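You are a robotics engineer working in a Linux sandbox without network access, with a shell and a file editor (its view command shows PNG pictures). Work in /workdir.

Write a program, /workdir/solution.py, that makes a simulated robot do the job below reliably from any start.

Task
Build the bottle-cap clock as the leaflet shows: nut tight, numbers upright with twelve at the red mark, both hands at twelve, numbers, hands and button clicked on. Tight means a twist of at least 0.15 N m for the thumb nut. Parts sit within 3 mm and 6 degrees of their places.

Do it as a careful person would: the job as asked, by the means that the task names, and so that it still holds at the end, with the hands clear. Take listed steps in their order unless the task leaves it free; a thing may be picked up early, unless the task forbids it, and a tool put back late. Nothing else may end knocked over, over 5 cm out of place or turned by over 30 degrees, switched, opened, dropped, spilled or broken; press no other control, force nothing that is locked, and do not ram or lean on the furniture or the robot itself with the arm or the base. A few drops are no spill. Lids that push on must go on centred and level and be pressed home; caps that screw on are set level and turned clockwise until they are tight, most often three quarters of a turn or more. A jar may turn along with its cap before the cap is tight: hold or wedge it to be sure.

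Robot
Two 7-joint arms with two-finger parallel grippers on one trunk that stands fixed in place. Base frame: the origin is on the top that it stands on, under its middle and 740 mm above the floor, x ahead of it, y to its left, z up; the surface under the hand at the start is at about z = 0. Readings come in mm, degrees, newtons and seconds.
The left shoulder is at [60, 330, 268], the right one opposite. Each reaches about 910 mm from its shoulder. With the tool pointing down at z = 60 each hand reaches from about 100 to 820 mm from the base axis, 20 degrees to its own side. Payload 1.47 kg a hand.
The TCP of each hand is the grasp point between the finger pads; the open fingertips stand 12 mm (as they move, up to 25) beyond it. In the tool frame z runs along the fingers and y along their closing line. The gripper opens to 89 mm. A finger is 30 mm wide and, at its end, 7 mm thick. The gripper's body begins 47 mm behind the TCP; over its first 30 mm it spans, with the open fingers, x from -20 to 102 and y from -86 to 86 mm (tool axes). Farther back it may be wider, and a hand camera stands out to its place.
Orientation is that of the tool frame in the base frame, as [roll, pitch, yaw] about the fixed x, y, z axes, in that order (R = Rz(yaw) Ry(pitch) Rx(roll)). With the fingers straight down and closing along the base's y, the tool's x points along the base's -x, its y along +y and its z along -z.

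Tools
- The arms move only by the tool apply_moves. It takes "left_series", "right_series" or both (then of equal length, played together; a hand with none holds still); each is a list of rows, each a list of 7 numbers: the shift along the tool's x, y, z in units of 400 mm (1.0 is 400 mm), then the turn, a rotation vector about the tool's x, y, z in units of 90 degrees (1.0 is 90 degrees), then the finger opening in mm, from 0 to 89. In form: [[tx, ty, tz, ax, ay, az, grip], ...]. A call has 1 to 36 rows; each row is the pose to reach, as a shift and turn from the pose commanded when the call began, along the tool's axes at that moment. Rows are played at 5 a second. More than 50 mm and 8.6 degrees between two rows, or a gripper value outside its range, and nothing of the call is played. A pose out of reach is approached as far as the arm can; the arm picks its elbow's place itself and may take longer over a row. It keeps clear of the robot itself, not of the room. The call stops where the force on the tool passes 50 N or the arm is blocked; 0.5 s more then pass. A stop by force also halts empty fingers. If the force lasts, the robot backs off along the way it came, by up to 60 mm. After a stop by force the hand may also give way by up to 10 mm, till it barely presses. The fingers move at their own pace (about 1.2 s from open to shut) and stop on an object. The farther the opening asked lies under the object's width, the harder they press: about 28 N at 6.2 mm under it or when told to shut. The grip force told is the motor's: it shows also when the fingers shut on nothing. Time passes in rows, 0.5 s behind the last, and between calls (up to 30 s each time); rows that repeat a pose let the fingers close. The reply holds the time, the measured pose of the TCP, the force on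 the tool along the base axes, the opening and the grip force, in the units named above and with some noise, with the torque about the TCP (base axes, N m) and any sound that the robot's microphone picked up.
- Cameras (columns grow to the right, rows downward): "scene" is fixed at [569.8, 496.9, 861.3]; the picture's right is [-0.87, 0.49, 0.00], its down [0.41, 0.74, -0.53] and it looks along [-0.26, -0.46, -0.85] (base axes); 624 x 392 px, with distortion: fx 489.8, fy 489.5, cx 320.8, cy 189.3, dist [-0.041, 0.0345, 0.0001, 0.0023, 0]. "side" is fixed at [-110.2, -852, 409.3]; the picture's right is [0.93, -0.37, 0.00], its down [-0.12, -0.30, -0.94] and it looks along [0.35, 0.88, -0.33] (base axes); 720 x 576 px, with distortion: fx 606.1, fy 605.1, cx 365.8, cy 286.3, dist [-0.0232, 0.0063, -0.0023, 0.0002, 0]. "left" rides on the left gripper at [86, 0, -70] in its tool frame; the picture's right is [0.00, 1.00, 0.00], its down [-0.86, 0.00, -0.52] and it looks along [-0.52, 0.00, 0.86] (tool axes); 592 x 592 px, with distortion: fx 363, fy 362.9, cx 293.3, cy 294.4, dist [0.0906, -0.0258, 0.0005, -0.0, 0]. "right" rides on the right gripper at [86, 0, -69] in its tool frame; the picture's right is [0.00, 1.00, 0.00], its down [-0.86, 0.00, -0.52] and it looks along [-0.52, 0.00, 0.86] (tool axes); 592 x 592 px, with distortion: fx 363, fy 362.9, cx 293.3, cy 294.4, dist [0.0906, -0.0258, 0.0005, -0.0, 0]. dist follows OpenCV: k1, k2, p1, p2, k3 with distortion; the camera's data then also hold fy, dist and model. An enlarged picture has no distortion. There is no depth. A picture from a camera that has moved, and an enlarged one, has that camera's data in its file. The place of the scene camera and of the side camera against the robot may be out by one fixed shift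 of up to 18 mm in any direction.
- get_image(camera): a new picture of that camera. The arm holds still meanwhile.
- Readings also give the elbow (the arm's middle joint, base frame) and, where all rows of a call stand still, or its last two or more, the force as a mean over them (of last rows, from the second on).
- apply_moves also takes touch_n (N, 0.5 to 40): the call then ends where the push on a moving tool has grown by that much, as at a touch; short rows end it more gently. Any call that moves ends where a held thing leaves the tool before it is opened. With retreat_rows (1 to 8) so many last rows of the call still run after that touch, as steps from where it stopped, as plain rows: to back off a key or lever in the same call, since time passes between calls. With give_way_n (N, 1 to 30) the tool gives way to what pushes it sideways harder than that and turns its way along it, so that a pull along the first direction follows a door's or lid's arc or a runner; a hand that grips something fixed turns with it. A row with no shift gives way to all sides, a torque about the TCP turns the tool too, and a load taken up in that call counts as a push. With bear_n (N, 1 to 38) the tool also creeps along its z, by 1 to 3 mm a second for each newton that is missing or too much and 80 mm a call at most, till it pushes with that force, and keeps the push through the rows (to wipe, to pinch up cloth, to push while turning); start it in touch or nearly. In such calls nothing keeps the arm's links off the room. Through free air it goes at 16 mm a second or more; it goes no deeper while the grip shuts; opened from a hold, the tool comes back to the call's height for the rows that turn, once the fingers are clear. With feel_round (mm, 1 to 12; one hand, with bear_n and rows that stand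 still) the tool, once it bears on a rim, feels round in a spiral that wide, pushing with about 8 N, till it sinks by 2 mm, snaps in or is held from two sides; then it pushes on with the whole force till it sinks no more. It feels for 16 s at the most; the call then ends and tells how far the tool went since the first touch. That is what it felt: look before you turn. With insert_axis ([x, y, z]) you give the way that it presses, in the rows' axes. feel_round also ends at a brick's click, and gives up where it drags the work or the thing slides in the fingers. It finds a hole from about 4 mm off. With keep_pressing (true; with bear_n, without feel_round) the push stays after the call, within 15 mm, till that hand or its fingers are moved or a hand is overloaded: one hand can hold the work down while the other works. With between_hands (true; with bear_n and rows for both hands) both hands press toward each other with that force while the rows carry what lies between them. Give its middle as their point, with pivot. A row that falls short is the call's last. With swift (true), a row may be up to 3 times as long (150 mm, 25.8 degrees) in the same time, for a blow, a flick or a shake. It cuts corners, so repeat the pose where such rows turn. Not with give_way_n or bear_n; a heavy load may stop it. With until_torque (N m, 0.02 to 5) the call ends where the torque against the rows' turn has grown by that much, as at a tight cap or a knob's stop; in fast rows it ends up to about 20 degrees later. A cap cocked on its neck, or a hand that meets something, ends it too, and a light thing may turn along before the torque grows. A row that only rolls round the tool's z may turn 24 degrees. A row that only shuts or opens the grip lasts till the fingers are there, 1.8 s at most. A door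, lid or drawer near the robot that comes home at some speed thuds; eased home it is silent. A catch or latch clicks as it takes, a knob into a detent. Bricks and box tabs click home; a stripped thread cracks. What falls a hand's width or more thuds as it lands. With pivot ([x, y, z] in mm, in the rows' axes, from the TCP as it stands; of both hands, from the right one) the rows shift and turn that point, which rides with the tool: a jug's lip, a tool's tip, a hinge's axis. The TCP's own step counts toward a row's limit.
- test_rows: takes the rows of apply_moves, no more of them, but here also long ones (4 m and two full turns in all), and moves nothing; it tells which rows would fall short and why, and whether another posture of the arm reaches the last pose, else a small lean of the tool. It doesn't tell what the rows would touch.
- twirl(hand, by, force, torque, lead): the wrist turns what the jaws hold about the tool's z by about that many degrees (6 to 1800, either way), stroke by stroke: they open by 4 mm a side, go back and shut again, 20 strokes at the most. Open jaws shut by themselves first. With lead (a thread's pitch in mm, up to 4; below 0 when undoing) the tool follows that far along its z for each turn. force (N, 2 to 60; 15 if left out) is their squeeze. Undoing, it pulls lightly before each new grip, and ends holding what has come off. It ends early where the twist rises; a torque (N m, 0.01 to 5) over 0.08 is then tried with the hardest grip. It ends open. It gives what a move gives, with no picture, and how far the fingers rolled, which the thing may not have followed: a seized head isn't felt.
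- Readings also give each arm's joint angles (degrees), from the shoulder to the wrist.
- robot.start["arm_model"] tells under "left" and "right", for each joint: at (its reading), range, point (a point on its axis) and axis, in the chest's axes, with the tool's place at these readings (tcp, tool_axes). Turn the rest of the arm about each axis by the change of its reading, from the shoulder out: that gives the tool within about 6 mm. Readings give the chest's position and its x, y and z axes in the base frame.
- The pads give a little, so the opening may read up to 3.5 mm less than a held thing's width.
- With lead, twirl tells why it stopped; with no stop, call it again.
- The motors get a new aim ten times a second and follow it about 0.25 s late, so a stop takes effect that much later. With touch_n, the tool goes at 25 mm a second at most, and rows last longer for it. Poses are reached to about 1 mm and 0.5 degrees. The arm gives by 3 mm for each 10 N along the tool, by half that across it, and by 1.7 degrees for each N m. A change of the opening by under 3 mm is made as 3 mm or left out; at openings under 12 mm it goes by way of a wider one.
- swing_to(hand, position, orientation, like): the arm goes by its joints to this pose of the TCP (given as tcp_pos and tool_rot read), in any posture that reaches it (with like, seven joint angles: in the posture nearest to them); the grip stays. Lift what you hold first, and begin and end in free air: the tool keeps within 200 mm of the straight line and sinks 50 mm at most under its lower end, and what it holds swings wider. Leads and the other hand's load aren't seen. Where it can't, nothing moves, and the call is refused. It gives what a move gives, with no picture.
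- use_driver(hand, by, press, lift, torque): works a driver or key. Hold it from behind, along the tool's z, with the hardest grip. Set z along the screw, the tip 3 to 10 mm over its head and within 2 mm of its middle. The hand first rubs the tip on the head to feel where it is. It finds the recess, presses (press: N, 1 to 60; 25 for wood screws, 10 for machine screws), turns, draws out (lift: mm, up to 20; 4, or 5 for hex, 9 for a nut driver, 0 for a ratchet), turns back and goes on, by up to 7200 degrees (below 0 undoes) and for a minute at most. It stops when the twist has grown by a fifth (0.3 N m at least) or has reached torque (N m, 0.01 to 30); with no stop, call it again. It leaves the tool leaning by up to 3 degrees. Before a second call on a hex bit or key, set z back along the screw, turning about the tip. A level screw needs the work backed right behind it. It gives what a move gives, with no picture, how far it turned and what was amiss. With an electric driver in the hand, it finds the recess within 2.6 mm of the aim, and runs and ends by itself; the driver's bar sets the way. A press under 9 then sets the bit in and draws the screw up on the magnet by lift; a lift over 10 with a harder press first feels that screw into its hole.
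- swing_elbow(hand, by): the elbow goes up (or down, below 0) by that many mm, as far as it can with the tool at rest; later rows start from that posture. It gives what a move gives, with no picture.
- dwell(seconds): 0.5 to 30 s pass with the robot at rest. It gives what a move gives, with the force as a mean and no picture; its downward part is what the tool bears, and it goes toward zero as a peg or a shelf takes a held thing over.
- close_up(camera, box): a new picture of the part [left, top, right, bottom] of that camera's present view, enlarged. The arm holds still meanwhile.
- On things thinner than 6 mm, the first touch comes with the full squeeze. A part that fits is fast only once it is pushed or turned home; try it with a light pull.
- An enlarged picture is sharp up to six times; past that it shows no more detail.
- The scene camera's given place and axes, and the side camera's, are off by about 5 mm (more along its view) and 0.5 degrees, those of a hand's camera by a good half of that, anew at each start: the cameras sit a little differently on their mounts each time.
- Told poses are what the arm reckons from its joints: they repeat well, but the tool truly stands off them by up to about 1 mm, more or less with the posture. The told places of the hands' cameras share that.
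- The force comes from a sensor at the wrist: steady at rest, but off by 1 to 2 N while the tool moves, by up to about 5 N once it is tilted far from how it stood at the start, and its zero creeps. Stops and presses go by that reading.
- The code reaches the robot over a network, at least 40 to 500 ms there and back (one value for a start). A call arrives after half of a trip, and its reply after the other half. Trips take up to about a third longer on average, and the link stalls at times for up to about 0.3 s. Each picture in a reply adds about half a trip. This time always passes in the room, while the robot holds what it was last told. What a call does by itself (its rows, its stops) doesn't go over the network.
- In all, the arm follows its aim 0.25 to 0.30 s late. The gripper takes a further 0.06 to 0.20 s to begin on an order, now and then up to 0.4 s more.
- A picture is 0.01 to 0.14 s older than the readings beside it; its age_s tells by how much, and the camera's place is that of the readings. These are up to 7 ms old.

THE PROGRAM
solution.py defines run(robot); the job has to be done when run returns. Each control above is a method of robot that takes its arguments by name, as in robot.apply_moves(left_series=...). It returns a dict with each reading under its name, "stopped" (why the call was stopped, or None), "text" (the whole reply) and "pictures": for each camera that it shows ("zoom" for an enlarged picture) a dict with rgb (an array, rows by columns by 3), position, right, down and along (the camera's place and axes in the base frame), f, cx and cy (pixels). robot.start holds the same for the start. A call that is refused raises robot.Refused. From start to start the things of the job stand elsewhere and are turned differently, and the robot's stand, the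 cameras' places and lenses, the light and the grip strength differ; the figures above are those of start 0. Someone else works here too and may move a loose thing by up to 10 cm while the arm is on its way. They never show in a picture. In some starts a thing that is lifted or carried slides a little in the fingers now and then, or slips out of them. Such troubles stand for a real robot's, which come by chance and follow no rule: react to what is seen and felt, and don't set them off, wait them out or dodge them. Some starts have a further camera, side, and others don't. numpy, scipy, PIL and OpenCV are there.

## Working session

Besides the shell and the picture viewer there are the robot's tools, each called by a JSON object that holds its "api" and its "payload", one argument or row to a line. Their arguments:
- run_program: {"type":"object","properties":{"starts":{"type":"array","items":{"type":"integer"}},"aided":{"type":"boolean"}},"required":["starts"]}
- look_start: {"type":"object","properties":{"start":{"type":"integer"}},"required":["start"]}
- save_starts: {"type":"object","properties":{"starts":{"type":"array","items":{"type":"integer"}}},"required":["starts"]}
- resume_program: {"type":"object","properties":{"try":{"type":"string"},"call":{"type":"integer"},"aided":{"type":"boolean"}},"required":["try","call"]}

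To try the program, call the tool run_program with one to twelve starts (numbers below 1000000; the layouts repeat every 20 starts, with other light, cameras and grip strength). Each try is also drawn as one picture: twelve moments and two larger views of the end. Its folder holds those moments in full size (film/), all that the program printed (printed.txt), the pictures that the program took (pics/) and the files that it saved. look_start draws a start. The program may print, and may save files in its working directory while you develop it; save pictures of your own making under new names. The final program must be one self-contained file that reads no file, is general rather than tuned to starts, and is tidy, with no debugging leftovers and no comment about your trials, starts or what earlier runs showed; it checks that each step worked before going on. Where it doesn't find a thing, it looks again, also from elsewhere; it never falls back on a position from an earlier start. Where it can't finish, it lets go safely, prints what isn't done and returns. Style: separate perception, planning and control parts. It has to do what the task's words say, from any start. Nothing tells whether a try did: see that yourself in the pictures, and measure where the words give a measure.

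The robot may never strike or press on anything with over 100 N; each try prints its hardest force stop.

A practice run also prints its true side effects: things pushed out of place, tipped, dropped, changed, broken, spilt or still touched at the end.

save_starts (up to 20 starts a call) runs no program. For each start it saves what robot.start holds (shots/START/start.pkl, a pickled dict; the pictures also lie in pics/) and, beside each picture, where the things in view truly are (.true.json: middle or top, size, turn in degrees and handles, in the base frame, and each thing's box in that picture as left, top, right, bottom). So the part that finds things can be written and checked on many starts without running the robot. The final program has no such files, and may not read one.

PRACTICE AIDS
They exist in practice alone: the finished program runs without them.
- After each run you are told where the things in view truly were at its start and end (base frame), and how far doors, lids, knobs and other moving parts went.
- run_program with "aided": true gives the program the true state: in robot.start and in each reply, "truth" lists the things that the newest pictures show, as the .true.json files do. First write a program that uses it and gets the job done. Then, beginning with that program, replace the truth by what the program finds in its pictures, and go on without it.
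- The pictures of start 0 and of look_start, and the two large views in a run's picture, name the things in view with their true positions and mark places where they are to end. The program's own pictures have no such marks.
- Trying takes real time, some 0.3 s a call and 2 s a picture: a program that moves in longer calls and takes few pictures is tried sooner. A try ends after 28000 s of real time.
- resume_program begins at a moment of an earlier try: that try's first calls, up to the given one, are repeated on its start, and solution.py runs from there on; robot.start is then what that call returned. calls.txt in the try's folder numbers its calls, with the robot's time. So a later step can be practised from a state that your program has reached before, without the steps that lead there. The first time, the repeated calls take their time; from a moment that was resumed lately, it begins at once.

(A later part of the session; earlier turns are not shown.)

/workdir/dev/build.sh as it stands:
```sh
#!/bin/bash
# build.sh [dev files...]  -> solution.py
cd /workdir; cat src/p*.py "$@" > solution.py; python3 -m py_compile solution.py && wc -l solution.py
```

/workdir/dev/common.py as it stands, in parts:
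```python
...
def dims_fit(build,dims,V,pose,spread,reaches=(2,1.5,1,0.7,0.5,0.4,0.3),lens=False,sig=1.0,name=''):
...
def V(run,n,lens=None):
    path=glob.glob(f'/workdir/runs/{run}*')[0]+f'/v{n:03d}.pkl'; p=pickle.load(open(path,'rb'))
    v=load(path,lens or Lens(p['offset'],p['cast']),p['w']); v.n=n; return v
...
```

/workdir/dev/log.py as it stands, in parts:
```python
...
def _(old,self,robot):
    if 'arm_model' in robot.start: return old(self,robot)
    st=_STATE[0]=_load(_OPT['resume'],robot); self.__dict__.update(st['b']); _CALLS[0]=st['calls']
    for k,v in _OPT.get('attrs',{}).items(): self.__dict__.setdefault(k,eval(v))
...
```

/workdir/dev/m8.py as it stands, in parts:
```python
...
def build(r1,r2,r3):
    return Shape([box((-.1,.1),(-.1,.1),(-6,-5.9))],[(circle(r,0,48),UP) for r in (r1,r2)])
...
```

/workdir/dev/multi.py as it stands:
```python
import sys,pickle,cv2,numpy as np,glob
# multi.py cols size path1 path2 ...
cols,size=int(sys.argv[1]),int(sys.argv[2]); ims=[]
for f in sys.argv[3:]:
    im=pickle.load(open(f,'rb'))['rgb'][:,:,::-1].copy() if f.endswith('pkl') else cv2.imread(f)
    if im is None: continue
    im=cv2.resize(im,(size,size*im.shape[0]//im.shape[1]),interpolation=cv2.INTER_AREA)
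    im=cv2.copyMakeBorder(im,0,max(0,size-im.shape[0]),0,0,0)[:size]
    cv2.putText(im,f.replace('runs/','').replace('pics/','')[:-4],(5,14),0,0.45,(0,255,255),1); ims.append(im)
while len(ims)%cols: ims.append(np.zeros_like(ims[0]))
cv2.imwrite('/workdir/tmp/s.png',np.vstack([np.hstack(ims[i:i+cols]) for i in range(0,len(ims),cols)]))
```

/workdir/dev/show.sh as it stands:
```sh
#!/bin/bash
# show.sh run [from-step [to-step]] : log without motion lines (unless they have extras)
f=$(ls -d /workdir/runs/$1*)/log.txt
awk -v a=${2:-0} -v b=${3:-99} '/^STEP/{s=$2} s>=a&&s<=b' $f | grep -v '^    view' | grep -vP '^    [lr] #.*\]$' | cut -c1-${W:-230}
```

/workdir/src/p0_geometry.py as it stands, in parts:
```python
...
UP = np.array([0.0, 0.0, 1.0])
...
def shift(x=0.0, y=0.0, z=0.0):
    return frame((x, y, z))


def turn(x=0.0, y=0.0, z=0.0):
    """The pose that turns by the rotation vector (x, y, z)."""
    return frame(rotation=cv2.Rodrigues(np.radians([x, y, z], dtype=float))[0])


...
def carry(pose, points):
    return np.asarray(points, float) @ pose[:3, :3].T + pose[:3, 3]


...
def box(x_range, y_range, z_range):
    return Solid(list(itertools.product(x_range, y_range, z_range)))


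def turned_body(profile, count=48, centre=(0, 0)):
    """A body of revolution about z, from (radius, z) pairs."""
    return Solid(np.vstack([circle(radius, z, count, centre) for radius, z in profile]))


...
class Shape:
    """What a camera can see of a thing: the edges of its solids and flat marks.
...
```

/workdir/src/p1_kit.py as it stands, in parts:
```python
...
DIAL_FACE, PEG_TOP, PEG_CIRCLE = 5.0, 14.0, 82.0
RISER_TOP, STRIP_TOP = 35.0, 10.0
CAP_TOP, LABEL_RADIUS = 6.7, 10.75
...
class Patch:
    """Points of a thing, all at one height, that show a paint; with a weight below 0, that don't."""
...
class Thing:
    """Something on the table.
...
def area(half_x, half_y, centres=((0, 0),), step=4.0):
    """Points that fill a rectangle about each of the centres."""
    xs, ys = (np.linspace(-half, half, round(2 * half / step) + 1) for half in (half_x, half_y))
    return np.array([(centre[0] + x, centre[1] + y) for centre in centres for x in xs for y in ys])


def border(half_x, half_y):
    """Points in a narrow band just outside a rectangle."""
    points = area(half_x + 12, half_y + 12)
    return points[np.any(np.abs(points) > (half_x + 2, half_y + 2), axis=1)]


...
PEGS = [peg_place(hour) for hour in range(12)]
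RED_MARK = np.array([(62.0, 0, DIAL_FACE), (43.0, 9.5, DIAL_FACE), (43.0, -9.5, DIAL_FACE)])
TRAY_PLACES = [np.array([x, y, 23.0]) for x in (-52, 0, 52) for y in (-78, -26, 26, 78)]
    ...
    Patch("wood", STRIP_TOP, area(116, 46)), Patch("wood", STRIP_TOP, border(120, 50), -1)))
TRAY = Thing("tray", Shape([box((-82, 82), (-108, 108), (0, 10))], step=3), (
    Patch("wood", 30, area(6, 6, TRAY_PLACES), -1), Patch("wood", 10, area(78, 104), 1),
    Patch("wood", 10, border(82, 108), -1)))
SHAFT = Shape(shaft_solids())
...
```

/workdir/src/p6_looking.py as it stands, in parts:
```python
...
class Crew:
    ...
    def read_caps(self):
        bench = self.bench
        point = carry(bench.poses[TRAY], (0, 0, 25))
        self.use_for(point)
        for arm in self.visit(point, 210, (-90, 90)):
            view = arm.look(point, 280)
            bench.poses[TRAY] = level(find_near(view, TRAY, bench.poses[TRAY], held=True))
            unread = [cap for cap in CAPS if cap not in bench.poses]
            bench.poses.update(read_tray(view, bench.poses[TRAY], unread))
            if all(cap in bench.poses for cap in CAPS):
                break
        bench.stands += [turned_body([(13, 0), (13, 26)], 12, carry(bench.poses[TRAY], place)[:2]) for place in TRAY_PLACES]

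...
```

View /workdir/tmp/s.png

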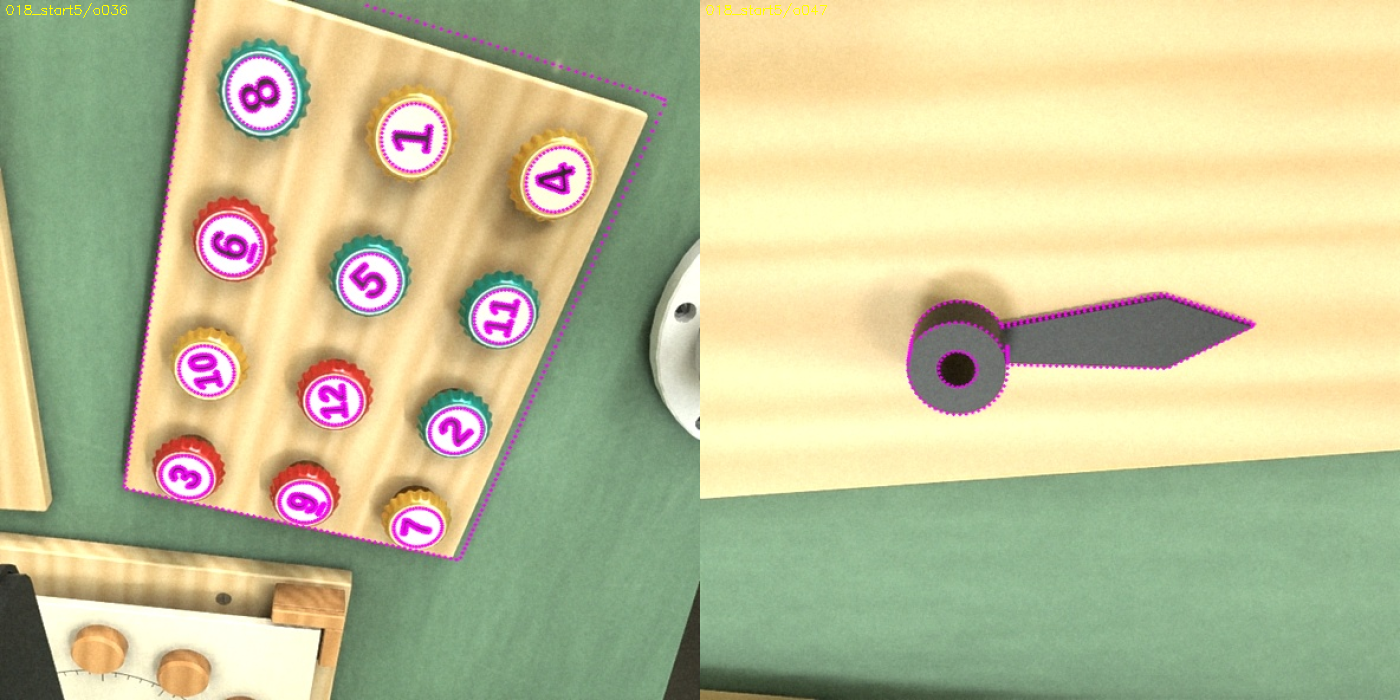

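```bash
cd /workdir && cat > tmp/a.py <<'EOF'
exec(open('/workdir/dev/common.py').read())
vs=[V('018',36),V('018',35)]
for a,b in ((78,104),(77,103)):
  dims_fit(lambda a,b,h:Shape([box((-a,a),(-b,b),(0,h))],step=3),dict(a=a,b=b,h=10),vs,shift(246.7,-305,0)@turn(z=-6.8),(2,2,0,0,0,1),(3,2,1.5,1,.7),sig=2)
dims_fit(lambda a,b,h:Shape([box((-a,a),(-b,b),(0,h))],step=3),dict(a=120,b=50,h=10),vs[1:],shift(433.7,-305.8,0)@turn(z=-86),(2,2,0,0,0,1),(3,2,1.5,1,.7),sig=2)
dims_fit(lambda a,b,c:Shape([],[(np.array([(a,0,5),(b,c,5),(b,-c,5.)]),UP)]),dict(a=62,b=43,c=9.5),[V('018',n) for n in (31,32,33,34)],shift(344.91, -50.06, 28.0)@turn(z=.43),(0,0,0,0,0,0),(2,1.5,1,.7),sig=2)
EOF
python3 tmp/a.py
```

```text
 [ 246.58 -305.63    0.      0.      0.     -6.72] {'a': 79.69, 'b': 104.17, 'h': 11.55} agree 0.94 
 [ 246.64 -304.79    0.      0.      0.     -6.73] {'a': 79.76, 'b': 103.31, 'h': 11.31} agree 0.77 
 [ 433.42 -307.38    0.      0.      0.    -85.7 ] {'a': 120.0, 'b': 49.73, 'h': 8.8} agree 0.95 
 [344.91 -50.06  28.     0.     0.     0.43] {'a': 63.1, 'b': 44.2, 'c': 9.41} agree 1.0 
```

```bash
cd /workdir && python3 - <<'EOF'
p='/workdir/src/p1_kit.py'; s=open(p).read()
s=s.replace('''TRAY = Thing("tray", Shape([box((-82, 82), (-108, 108), (0, 10))], step=3), (
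    Patch("wood", 30, area(6, 6, TRAY_PLACES), -1), Patch("wood", 10, area(78, 104), 1),
    Patch("wood", 10, border(82, 108), -1)))''','''TRAY = Thing("tray", Shape([box((-80, 80), (-104, 104), (0, TRAY_TOP))], step=3), (
    Patch("wood", 30, area(6, 6, TRAY_PLACES), -1), Patch("wood", TRAY_TOP, area(76, 100), 1),
    Patch("wood", TRAY_TOP, border(80, 104), -1)))''')
s=s.replace("RISER_TOP, STRIP_TOP = 35.0, 10.0","RISER_TOP, STRIP_TOP, TRAY_TOP = 35.0, 10.0, 12.0")
s=s.replace("[(62.0, 0, DIAL_FACE), (43.0, 9.5, DIAL_FACE), (43.0, -9.5, DIAL_FACE)]","[(63.0, 0, DIAL_FACE), (44.1, 9.4, DIAL_FACE), (44.1, -9.4, DIAL_FACE)]")
open(p,'w').write(s)
p='/workdir/src/p6_looking.py'; s=open(p).read()
s=s.replace('''turned_body([(13, 0), (13, 26)], 12, carry(bench.poses[TRAY], place)[:2])''','''turned_body([(12, 0), (12, 26)], 12, carry(bench.poses[TRAY], place)[:2])''')
open(p,'w').write(s)
EOF
cat > dev/res.sh <<'EOF'
#!/bin/bash
# res.sh run step [stop] : prepare a resume; prints the try and call
d=$(ls -d /workdir/runs/$1*); s=$(printf %02d $2)
echo "{\"resume\":\"$d/state$s.pkl\",\"stop\":${3:-99}}" > /workdir/dev/opt.json
/workdir/dev/build.sh dev/log.py; basename $d; grep "^STEP $2 " $d/log.txt
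EOF
chmod +x dev/res.sh; dev/res.sh 018 3; sed -n 103,107p runs/018_start5/calls.txt; grep -n "#10[3-6] " runs/018_start5/log.txt | cut -c1-100
```

```text
2348 solution.py
018_start5
STEP 3 take_stock after call 105 real 136
103 230.9 s apply_moves
104 233.1 s apply_moves
105 233.5 s close_up
106 234.1 s test_rows
107 237.1 s apply_moves
136:    r #103 230.9 [416.7, -91.9, 59.5, 58.7, 4.7] w 29.4 F [0.1, -0.3, -0.3]
138:    r #104 233.1 [420.0, -93.9, 128.8, 58.7, 4.7] w 29.4 F [0.2, -0.2, -0.4]
```

{"api": "resume_program", "payload": {
  "try": "018_start5",
  "call": 105
}}

```text
start 5: the program ran to its end; ended at 234 s after 0 calls; force stops 0; side effects: none; picture: runs/019_start5/film.png
truly, at the start (base frame, mm): clock movement middle [160.0, 28.0, 29.0], turned 6.0 degrees; clock face board middle [370.0, 182.0, 42.0], turned -103.0 degrees; steel washer middle [408.0, -218.0, 21.0], turned -86.0 degrees; number cap middle [205.0, -221.0, 26.0], turned -85.0 degrees; number cap middle [199.0, -273.0, 26.0], turned -122.0 degrees; number cap middle [193.0, -325.0, 26.0], turned -92.0 degrees; number cap middle [186.0, -376.0, 26.0], turned -67.0 degrees; number cap middle [257.0, -228.0, 26.0], turned -107.0 degrees; number cap middle [251.0, -279.0, 26.0], turned -79.0 degrees; number cap middle [244.0, -331.0, 26.0], turned -129.0 degrees; number cap middle [238.0, -383.0, 26.0], turned -89.0 degrees; number cap middle [309.0, -234.0, 26.0], turned -112.0 degrees; number cap middle [302.0, -286.0, 26.0], turned -73.0 degrees; number cap middle [296.0, -337.0, 26.0], turned -103.0 degrees; number cap middle [289.0, -389.0, 26.0], turned -62.0 degrees; thumb nut middle [477.0, -280.0, 15.0], turned 73.0 degrees
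truly, at the end (base frame, mm): clock movement middle [358.0, -49.0, 41.0], turned -90.0 degrees; clock face board middle [345.0, -50.0, 35.0], turned -90.0 degrees; steel washer middle [408.0, -218.0, 21.0], turned -86.0 degrees; number cap middle [205.0, -221.0, 26.0], turned -85.0 degrees; number cap middle [199.0, -273.0, 26.0], turned -122.0 degrees; number cap middle [193.0, -325.0, 26.0], turned -92.0 degrees; number cap middle [186.0, -376.0, 26.0], turned -67.0 degrees; number cap middle [257.0, -228.0, 26.0], turned -107.0 degrees; number cap middle [251.0, -279.0, 26.0], turned -79.0 degrees; number cap middle [244.0, -331.0, 26.0], turned -129.0 degrees; number cap middle [238.0, -383.0, 26.0], turned -89.0 degrees; number cap middle [309.0, -234.0, 26.0], turned -112.0 degrees; number cap middle [302.0, -286.0, 26.0], turned -73.0 degrees; number cap middle [296.0, -337.0, 26.0], turned -103.0 degrees; number cap middle [289.0, -389.0, 26.0], turned -62.0 degrees; thumb nut middle [477.0, -280.0, 15.0], turned 73.0 degrees
t: return old(self,robot)
                                          ~~~^^^^^^^^^^^^
  File "solution.py", line 2009, in __init__
    super().__init__(robot)
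    ~~~~~~~~~~~~~~~~^^^^^^^
  File "solution.py", line 1843, in __init__
    super().__init__(robot)
    ~~~~~~~~~~~~~~~~^^^^^^^
  File "solution.py", line 1570, in __init__
    self.arms = {side: Arm(robot, side) for side in ("left", "right")}
                       ~~~^^^^^^^^^^^^^
  File "solution.py", line 1396, in __init__
    self.camera = robot.start["pictures"][side]
                  ~~~~~~~~~~~~~~~~~~~~~~~^^^^^^
KeyError: 'left'
```

```bash
cd /workdir && sed -i "s/if 'arm_model' in robot.start: return old(self,robot)/if 'left' in robot.start.get('pictures',{}): return old(self,robot)/" dev/log.py && dev/res.sh 018 3
```

```text
2348 solution.py
018_start5
STEP 3 take_stock after call 105 real 136
```

{"api": "resume_program", "payload": {
  "try": "018_start5",
  "call": 105
}}

```text
start 5: the program ran to its end; ended at 944 s after 325 calls; force stops 0; side effects: none; picture: runs/020_start5/film.png
truly, at the start (base frame, mm): clock movement middle [160.0, 28.0, 29.0], turned 6.0 degrees; clock face board middle [370.0, 182.0, 42.0], turned -103.0 degrees; steel washer middle [408.0, -218.0, 21.0], turned -86.0 degrees; number cap middle [205.0, -221.0, 26.0], turned -85.0 degrees; number cap middle [199.0, -273.0, 26.0], turned -122.0 degrees; number cap middle [193.0, -325.0, 26.0], turned -92.0 degrees; number cap middle [186.0, -376.0, 26.0], turned -67.0 degrees; number cap middle [257.0, -228.0, 26.0], turned -107.0 degrees; number cap middle [251.0, -279.0, 26.0], turned -79.0 degrees; number cap middle [244.0, -331.0, 26.0], turned -129.0 degrees; number cap middle [238.0, -383.0, 26.0], turned -89.0 degrees; number cap middle [309.0, -234.0, 26.0], turned -112.0 degrees; number cap middle [302.0, -286.0, 26.0], turned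 -73.0 degrees; number cap middle [296.0, -337.0, 26.0], turned -103.0 degrees; number cap middle [289.0, -389.0, 26.0], turned -62.0 degrees; thumb nut middle [477.0, -280.0, 15.0], turned 73.0 degrees
truly, at the end (base frame, mm): clock face board middle [345.0, -50.0, 35.0], turned -91.0 degrees; steel washer middle [345.0, -50.0, 34.0], turned -67.0 degrees; number cap middle [205.0, -221.0, 26.0], turned -85.0 degrees; number cap middle [199.0, -273.0, 26.0], turned -122.0 degrees; number cap middle [193.0, -325.0, 26.0], turned -92.0 degrees; number cap middle [303.0, -121.0, 40.0], turned -90.0 degrees; number cap middle [346.0, 32.0, 40.0], turned -92.0 degrees; number cap middle [427.0, -51.0, 40.0], turned -91.0 degrees; number cap middle [244.0, -331.0, 26.0], turned -129.0 degrees; number cap middle [416.0, -92.0, 40.0], turned -91.0 degrees; number cap middle [344.0, -132.0, 40.0], turned -91.0 degrees; number cap middle [302.0, -286.0, 26.0], turned -73.0 degrees; number cap middle [263.0, -50.0, 40.0], turned -91.0 degrees; number cap middle [289.0, -389.0, 26.0], turned -62.0 degrees; thumb nut middle [345.0, -50.0, 39.0], turned 102.0 degrees; hour hand middle [411.0, -338.0, 15.0], turned -176.0 degrees
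Setback: the left arm found no clear way.
Setback: the left arm found no clear way.
Setback: the left arm found no clear way.
Setback: the left arm found no clear way.
Setback: the left arm found no clear way.
Setback: the left arm found no clear way.
Giving up: a step failed 6 times.
Not fitted: cap 7, cap 10, cap 2, cap 5, cap 8, cap 11, hour hand, minute hand, button.
```

```bash
cd /workdir && W=200 dev/show.sh 020 4 5; W=200 dev/show.sh 020 6 7;  W=330 dev/show.sh 020 12 12 | head -30
```

```text
STEP 4 washer after call 180 real 95
  plan washer R grasp [407.6, -218.5, 43.7, 23.4, 0.0] to [345.8, -49.6, 60.0, 45.3, 0.2] part [345.88, -49.63, 37.0, 30.3, 0.16] room 8.0 hold [-0.0, -0.0, 22.97] cpu 0.28
 > measure_shaft
  agree dial [28] [344.85, -49.95, 28.36, 0.32, 0.14] 0.9
  agree shaft [26, 27] [345.96, -49.29, 11.99, -0.29, 0.72] 0.78
 > take washer
  refine washer v [29] [407.58, -218.14, 20.64, 8.14, 0.0] d [0.02, 0.35, -0.09, 0.0, 0.0, -0.3] shown 0.96
 > insert washer
 > check_load
  refine washer v [30] [345.65, -48.66, 78.79, 30.24, 0.26] d [0.5, 0.56, 0.05, -0.24, -0.08, -0.01] shown 0.96
  agree dial [31] [344.56, -49.85, 27.8, 0.33, 0.19] 0.92
 > confirm washer
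  offset washer [0.04, 3.38, 0.18, -0.09]
  refine washer v [32] [345.04, -49.44, 33.01, -1.24, 0.11] d [-0.12, -0.14, 0.2, -0.09, 0.07, -1.48] shown 0.94
  offset washer [0.18, 0.2, 0.12, -1.57]
STEP 5 nut after call 205 real 124
  plan nut R grasp [475.9, -279.5, 37.3, -2.1, 0.0] to [345.1, -49.3, 61.6, 45.3, 0.2] part [345.15, -49.3, 34.41, 60.33, 0.19] room 8.0 hold [-0.0, -0.0, 27.21] cpu 0.29
 > take nut
  refine nut v [33] [476.18, -279.31, 10.51, 12.64, 0.0] d [0.31, 0.11, 0.45, 0.0, 0.0, -0.22] shown 1.0
 > insert nut
 > check_load
  refine nut v [34] [344.79, -47.44, 78.55, 59.13, 0.79] d [1.01, 1.12, 0.14, 0.48, -0.31, -1.11] shown 0.9
  agree dial [35] [344.47, -49.83, 28.01, 0.33, 0.22] 0.91
    r #218 462.8 [345.2, -49.7, 67.5, 46.3, 0.3] w 21.1 F [0.3, 0.3, 0.3] stopped in row 23 (right hand): TOUCH
 > tighten
  offset nut [0.37, 6.14, 0.19, -0.1]
  offset nut [0.37, 6.14, 0.19, -0.1]
    r #221 528.5 [344.9, -49.5, 64.4, -105.9, 0.7] w 32.9 F [0.2, 0.1, 0.1] fingers rolled: 1050.0 strokes: 7
  offset nut [0.37, 6.14, 0.19, -0.1]
  refine nut v [36] [344.47, -49.26, 38.74, -8.47, 0.22] d [-0.59, 0.03, 1.09, -0.2, 0.04, -8.7] shown 0.99
  offset nut [0.58, 4.13, 0.2, -8.8]
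  offset nut [0.58, 4.13, 0.2, -8.8]
    r #224 592.1 [344.1, -50.3, 63.7, -103.6, 0.4] w 33.5 F [0.2, -0.2, 0.3] fingers rolled: 890.0 strokes: 6
  offset nut [0.58, 4.13, 0.2, -8.8]
  refine nut v [37] [344.55, -48.87, 36.51, -5.33, 0.27] d [-0.57, 0.34, -0.33, -0.3, 0.06, 3.14] shown 0.97
  offset nut [0.66, 1.9, 0.31, -5.66]
  offset nut [0.66, 1.9, 0.31, -5.66]
    r #227 628.5 [345.1, -49.7, 62.1, 23.8, 0.4] w 33.5 F [0.5, 0.0, 0.1] fingers rolled: 204.0 strokes: 4 stopped: the twist at the wrist rose to the torque asked for
  offset nut [0.66, 1.9, 0.31, -5.66]
 > confirm nut
  offset nut [0.0, 1.2, 0.0, -5.66]
  refine nut v [38] [344.71, -49.16, 35.95, -17.9, 0.09] d [-0.36, 0.09, 1.35, -0.01, 0.14, -12.56] shown 0.97
  offset nut [0.37, 1.35, 0.15, 11.78]
STEP 6 cap 12 after call 235 real 267
  plan cap 12 L grasp [250.3, -279.8, 45.6, -47.0, 0.0] to [426.3, -49.4, 60.1, -59.7, 0.2] part [426.43, -49.37, 37.51, 0.33, 0.22] room 8.0 hold [-0.0, -0.0, 22.59] cpu 0.37
  lens [2.92, -0.28, 2.37, -0.08, 0.08, 0.11] [-0.04, -0.08]
  agree dial [39, 40, 41, 42, 43] [345.2, -49.82, 28.0, -0.63, 0.04] 0.87
 > take cap 12
  refine cap 12 v [44] [250.5, -279.25, 23.35, 11.26, 0.0] d [0.33, 0.51, 0.35, 0.0, 0.0, -1.71] shown 1.0
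 > insert cap 12
 > check_load
  refine cap 12 v [45] [428.36, -50.87, 50.07, -0.04, 0.32] d [0.74, -0.11, -0.08, -0.15, 0.11, 0.3] shown 1.0
  agree dial [46] [345.05, -49.83, 27.9, -0.63, 0.03] 0.87
    l #267 710.1 [426.9, -50.8, 61.3, -60.8, 0.3] w 31.9 F [0.3, 0.6, 1.0] stopped in row 6 (left hand): TOUCH
 > press_home cap 12
    l #273 721.9 [427.3, -51.2, 69.2, -60.8, 0.2] w 0.0 F [0.1, 0.5, 1.1] stopped in row 6 (left hand): TOUCH
    l #274 726.3 [427.7, -50.5, 68.5, -60.7, 0.3] w 0.0 F [0.0, 0.7, 0.4] heard: snap
 > confirm cap 12
  refine cap 12 v [47] [427.57, -51.54, 38.35, -0.69, 0.15] d [0.03, -0.51, -0.82, -0.24, 0.07, 0.05] shown 1.0
  offset cap 12 [0.97, 1.29, 0.15, -0.06]
STEP 7 cap 3 after call 278 real 317
  plan cap 3 L grasp [306.3, -230.0, 45.6, -67.0, 0.0] to [340.7, -128.2, 59.7, -45.6, 0.0] part [344.15, -131.83, 37.12, -0.63, 0.03] room 8.0 hold [5.0, -0.0, 22.59] cpu 0.1
 > take cap 3
  refine cap 3 v [48] [308.41, -234.2, 23.4, -21.99, 0.0] d [-0.01, 0.41, 0.4, 0.0, 0.0, 0.04] shown 1.0
 > insert cap 3
 > check_load
  refine cap 3 v [49] [344.75, -131.66, 49.83, -0.67, 0.84] d [0.65, -0.16, 0.04, -0.0, 0.7, 0.02] shown 1.0
  agree dial [50] [345.24, -49.81, 27.95, -0.51, 0.07] 0.89
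    l #291 752.3 [340.7, -128.7, 61.0, -45.7, 0.6] w 30.7 F [-0.1, 0.7, 1.2] stopped in row 6 (left hand): TOUCH
 > press_home cap 3
    l #297 764.0 [345.1, -131.6, 69.2, -45.7, 0.1] w 0.0 F [0.2, 0.8, 1.4] stopped in row 6 (left hand): TOUCH
    l #298 768.3 [344.9, -131.9, 68.5, -45.7, 0.1] w 0.0 F [0.2, 0.4, 0.2] heard: snap
 > confirm cap 3
  refine cap 3 v [51] [345.25, -132.47, 38.08, -1.24, 0.18] d [0.69, -0.73, -0.52, 0.06, 0.08, -0.57] shown 1.0
  offset cap 3 [1.0, 0.93, 0.14, -0.73]
STEP 12 cap 7 after call 370 real 425
  plan cap 7 L grasp [206.9, -226.6, 45.1, -72.0, 0.0] to [275.8, -13.1, 59.3, -75.5, 0.1] part [274.55, -8.27, 37.25, -0.51, 0.11] room 8.0 hold [-5.0, -0.0, 22.09] cpu 0.15
 > take cap 7
    cannot play [206.89, -226.64, 80.09, -72.03, 180.0] left hand would fall short: row 7, 8, 9 (row 7: the arm would meet the other arm; short by 9.0 mm and 3.0 degrees; no clear posture reaches the last pose from here; it does with the tool turned by [-14.0, -5.0, 0.0] degrees about the base axes)
    cannot play [206.89, -226.64, 80.09, -72.03, 180.0] left hand would fall short: row 7, 8, 9 (row 7: the arm would meet the other arm; short by 10.0 mm and 3.0 degrees; no clear posture reaches the last pose from here; it does with the tool turned by [-14.0, -5.0, 0.0] degrees about the base axes)
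    cannot play [206.89, -226.64, 80.09, -72.03, 180.0] left hand would fall short: row 7, 8, 9 (row 7: the arm would meet the other arm; short by 7.0 mm and 3.0 degrees; no clear posture reaches the last pose from here; it does with the tool turned by [-14.0, -5.0, 0.0] degrees about the base axes)
    cannot play [206.89, -226.64, 80.09, -72.03, 180.0] left hand would fall short: row 7, 8, 9 (row 7: the arm would meet the other arm; short by 10.0 mm and 4.0 degrees; no clear posture reaches the last pose from here; it does with the tool turned by [-14.0, -5.0, 0.0] degrees about the base axes)
    cannot play [206.89, -226.64, 80.09, -72.03, 180.0] left hand would fall short: row 7, 8, 9 (row 7: the arm would meet the other arm; short by 12.0 mm and 3.0 degrees; no clear posture reaches the last pose from here; it does with the tool turned by [-14.0, -5.0, 0.0] degrees about the base axes)
    cannot play [206.89, -226.64, 80.09, -72.03, 180.0] left hand would fall short: row 7, 8, 9 (row 7: the arm would meet the other arm; short by 5.0 mm and 2.0 degrees; no clear posture reaches the last pose from here; it does with the tool turned by [-14.0, -5.0, 0.0] degrees about the base axes)
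PRINT Setback: the left arm found no clear way.
 > let_go
  plan cap 7 L grasp [206.9, -226.6, 45.1, -72.0, 0.0] to [275.8, -13.1, 59.3, -75.5, 0.1] part [274.55, -8.27, 37.25, -0.51, 0.11] room 8.0 hold [-5.0, -0.0, 22.09] cpu 0.15
 > take cap 7
    cannot play [206.89, -226.64, 80.09, -72.03, 180.0] left hand would fall short: row 9, 10, 11 (row 9: the arm would meet the other arm; short by 17.0 mm and 1.0 degrees; no clear posture reaches the last pose from here; it does with the tool turned by [-14.0, -5.0, 0.0] degrees about the base axes)
    cannot play [206.89, -226.64, 80.09, -72.03, 180.0] left hand would fall short: row 9, 10, 11 (row 9: the arm would meet the other arm; short by 10.0 mm and 1.0 degrees; no clear posture reaches the last pose from here; it does with the tool turned by [-14.0, -5.0, 0.0] degrees about the base axes)
    cannot play [206.89, -226.64, 80.09, -72.03, 180.0] left hand would fall short: row 9, 10, 11 (row 9: the arm would meet the other arm; short by 27.0 mm and 1.0 degrees; no clear posture reaches the last pose from here; it does with the tool turned by [-14.0, -5.0, 0.0] degrees about the base axes)
    cannot play [206.89, -226.64, 80.09, -72.03, 180.0] left hand would fall short: row 10, 11 (row 10: the arm would meet the other arm; short by 217.0 mm and 0.0 degrees; no clear posture reaches the last pose from here; it does with the tool turned by [-14.0, -5.0, 0.0] degrees about the base axes)
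    cannot play [206.89, -226.64, 80.09, -72.03, 180.0] left hand would fall short: row 10, 11 (row 10: the arm would meet the other arm; short by 217.0 mm and 0.0 degrees; no clear posture reaches the last pose from here; it does with the tool turned by [-14.0, -5.0, 0.0] degrees about the base axes)
    cannot play [206.89, -226.64, 80.09, -72.03, 180.0] left hand would fall short: row 10, 11 (row 10: the arm would meet the other arm; short by 217.0 mm and 0.0 degrees; no clear posture reaches the last pose from here; it does with the tool turned by [-14.0, -5.0, 0.0] degrees about the base axes)
PRINT Setback: the left arm found no clear way.
 > let_go
  plan cap 7 L grasp [202.6, -217.7, 45.6, -57.0, 0.0] to [272.0, -3.9, 59.8, -60.5, 0.1] part [274.55, -8.27, 37.25, -0.51, 0.11] room 8.0 hold [5.0, -0.0, 22.59] cpu 0.16
 > take cap 7
    cannot play [202.63, -217.69, 80.59, -57.03, 180.0] left hand would fall short: row 8, 9, 10 (row 8: the arm would meet the other arm; short by 15.0 mm and 0.0 degrees; no clear posture reaches the last pose from here; it does with the tool turned by [-13.0, -8.0, 0.0] degrees about the base axes)
    cannot play [202.63, -217.69, 80.59, -57.03, 180.0] left hand would fall short: row 8, 9, 10 (row 8: the arm would meet the other arm; short by 8.0 mm and 0.0 degrees; no clear posture reaches the last pose from here; it does with the tool turned by [-13.0, -8.0, 0.0] degrees about the base axes)
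    cannot play [202.63, -217.69, 80.59, -57.03, 180.0] left hand would fall short: row 8, 9, 10 (row 8: the arm would meet the other arm; short by 28.0 mm and 0.0 degrees; no clear posture reaches the last pose from here; it does with the tool turned by [-13.0, -8.0, 0.0] degrees about the base axes)
    cannot play [202.63, -217.69, 80.59, -57.03, 180.0] left hand would fall short: row 9, 10 (row 9: the arm would meet the other arm; short by 212.0 mm and 0.0 degrees; no clear posture reaches the last pose from here; it does with the tool turned by [-13.0, -8.0, 0.0] degrees about the base axes)
    cannot play [202.63, -217.69, 80.59, -57.03, 180.0] left hand would fall short: row 9, 10 (row 9: the arm would meet the other arm; short by 212.0 mm and 0.0 degrees; no clear posture reaches the last pose from here; it does with the tool turned by [-13.0, -8.0, 0.0] degrees about the base axes)
    cannot play [202.63, -217.69, 80.59, -57.03, 180.0] left hand would fall short: row 9, 10 (row 9: the arm would meet the other arm; short by 212.0 mm and 0.0 degrees; no clear posture reaches the last pose from here; it does with the tool turned by [-13.0, -8.0, 0.0] degrees about the base axes)
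PRINT Setback: the left arm found no clear way.
```

```bash
cd /workdir && W=200 dev/show.sh 020 8 11 | grep -v "agree\| > \|refine"; grep -n "^    r #" runs/020_start5/log.txt | tail -2; ls runs/020_start5/film; python3 dev/multi.py 2 700 $(ls runs/020_start5/film/* | tail -6 | head -4)
```

```text
STEP 8 cap 6 after call 302 real 345
  plan cap 6 L grasp [295.6, -337.5, 45.6, -72.0, 0.0] to [263.2, -49.1, 59.6, -60.5, 0.1] part [263.23, -49.08, 37.05, -0.51, 0.07] room 8.0 hold [-0.0, -0.0, 22.59] cpu 0.08
    l #315 794.8 [263.4, -48.8, 61.3, -60.4, 1.0] w 31.9 F [0.0, 0.3, 1.0] stopped in row 5 (left hand): TOUCH
    l #316 797.9 [263.4, -49.4, 60.0, -60.5, 1.1] w 31.9 F [-0.8, -2.0, 0.5] heard: snap
  offset cap 6 [0.44, 0.68, 0.07, -0.32]
STEP 9 cap 9 after call 319 real 362
  plan cap 9 L grasp [259.0, -232.6, 45.6, -62.0, 0.0] to [349.8, 28.4, 59.8, -45.5, 0.1] part [346.34, 32.0, 37.2, -0.51, 0.09] room 8.0 hold [-5.0, -0.0, 22.59] cpu 0.1
    l #332 822.5 [350.6, 29.3, 62.2, -46.7, 3.5] w 30.4 F [0.3, 0.5, 1.7] stopped in row 5 (left hand): TOUCH
    l #333 825.7 [350.6, 29.0, 61.0, -46.7, 3.6] w 30.4 F [-0.4, -2.0, 0.9] heard: snap
  offset cap 9 [0.79, 0.56, 0.1, -0.92]
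STEP 10 cap 1 after call 336 real 382
  plan cap 1 L grasp [237.9, -383.7, 47.6, -57.0, 10.0] to [416.3, -92.6, 62.0, -60.6, 10.1] part [415.76, -91.6, 37.39, -0.58, 0.08] room 8.0 hold [-5.39, -0.0, 24.06] cpu 0.41
    l #350 857.2 [416.3, -93.0, 62.0, -60.5, 10.2] w 31.6 F [-0.1, 0.8, 3.4] heard: snap
  offset cap 1 [0.59, 0.38, 0.25, 0.05]
STEP 11 cap 4 after call 353 real 404
  plan cap 4 L grasp [189.6, -374.8, 47.7, 23.0, 10.0] to [307.9, -120.6, 62.1, -0.5, 9.9] part [303.95, -120.59, 37.35, -0.5, 0.08] room 8.0 hold [0.39, -0.0, 25.06] cpu 0.42
    l #367 887.1 [307.8, -121.1, 62.0, -0.4, 9.4] w 31.3 F [1.9, -0.3, 3.2] heard: snap
  offset cap 4 [0.84, 0.34, 0.09, 0.1]
160:    r #238 646.4 [269.7, -530.0, 330.2, -43.3, 0.1] w 59.5 F [0.1, -0.1, -0.1]
161:    r #239 647.8 [269.9, -529.9, 330.2, -43.2, 0.1] w 59.5 F [0.3, -0.2, 0.2]
00_233s.png
01_263s.png
02_301s.png
03_335s.png
04_376s.png
05_418s.png
06_528s.png
07_629s.png
08_701s.png
09_778s.png
10_862s.png
11_944s.png
```

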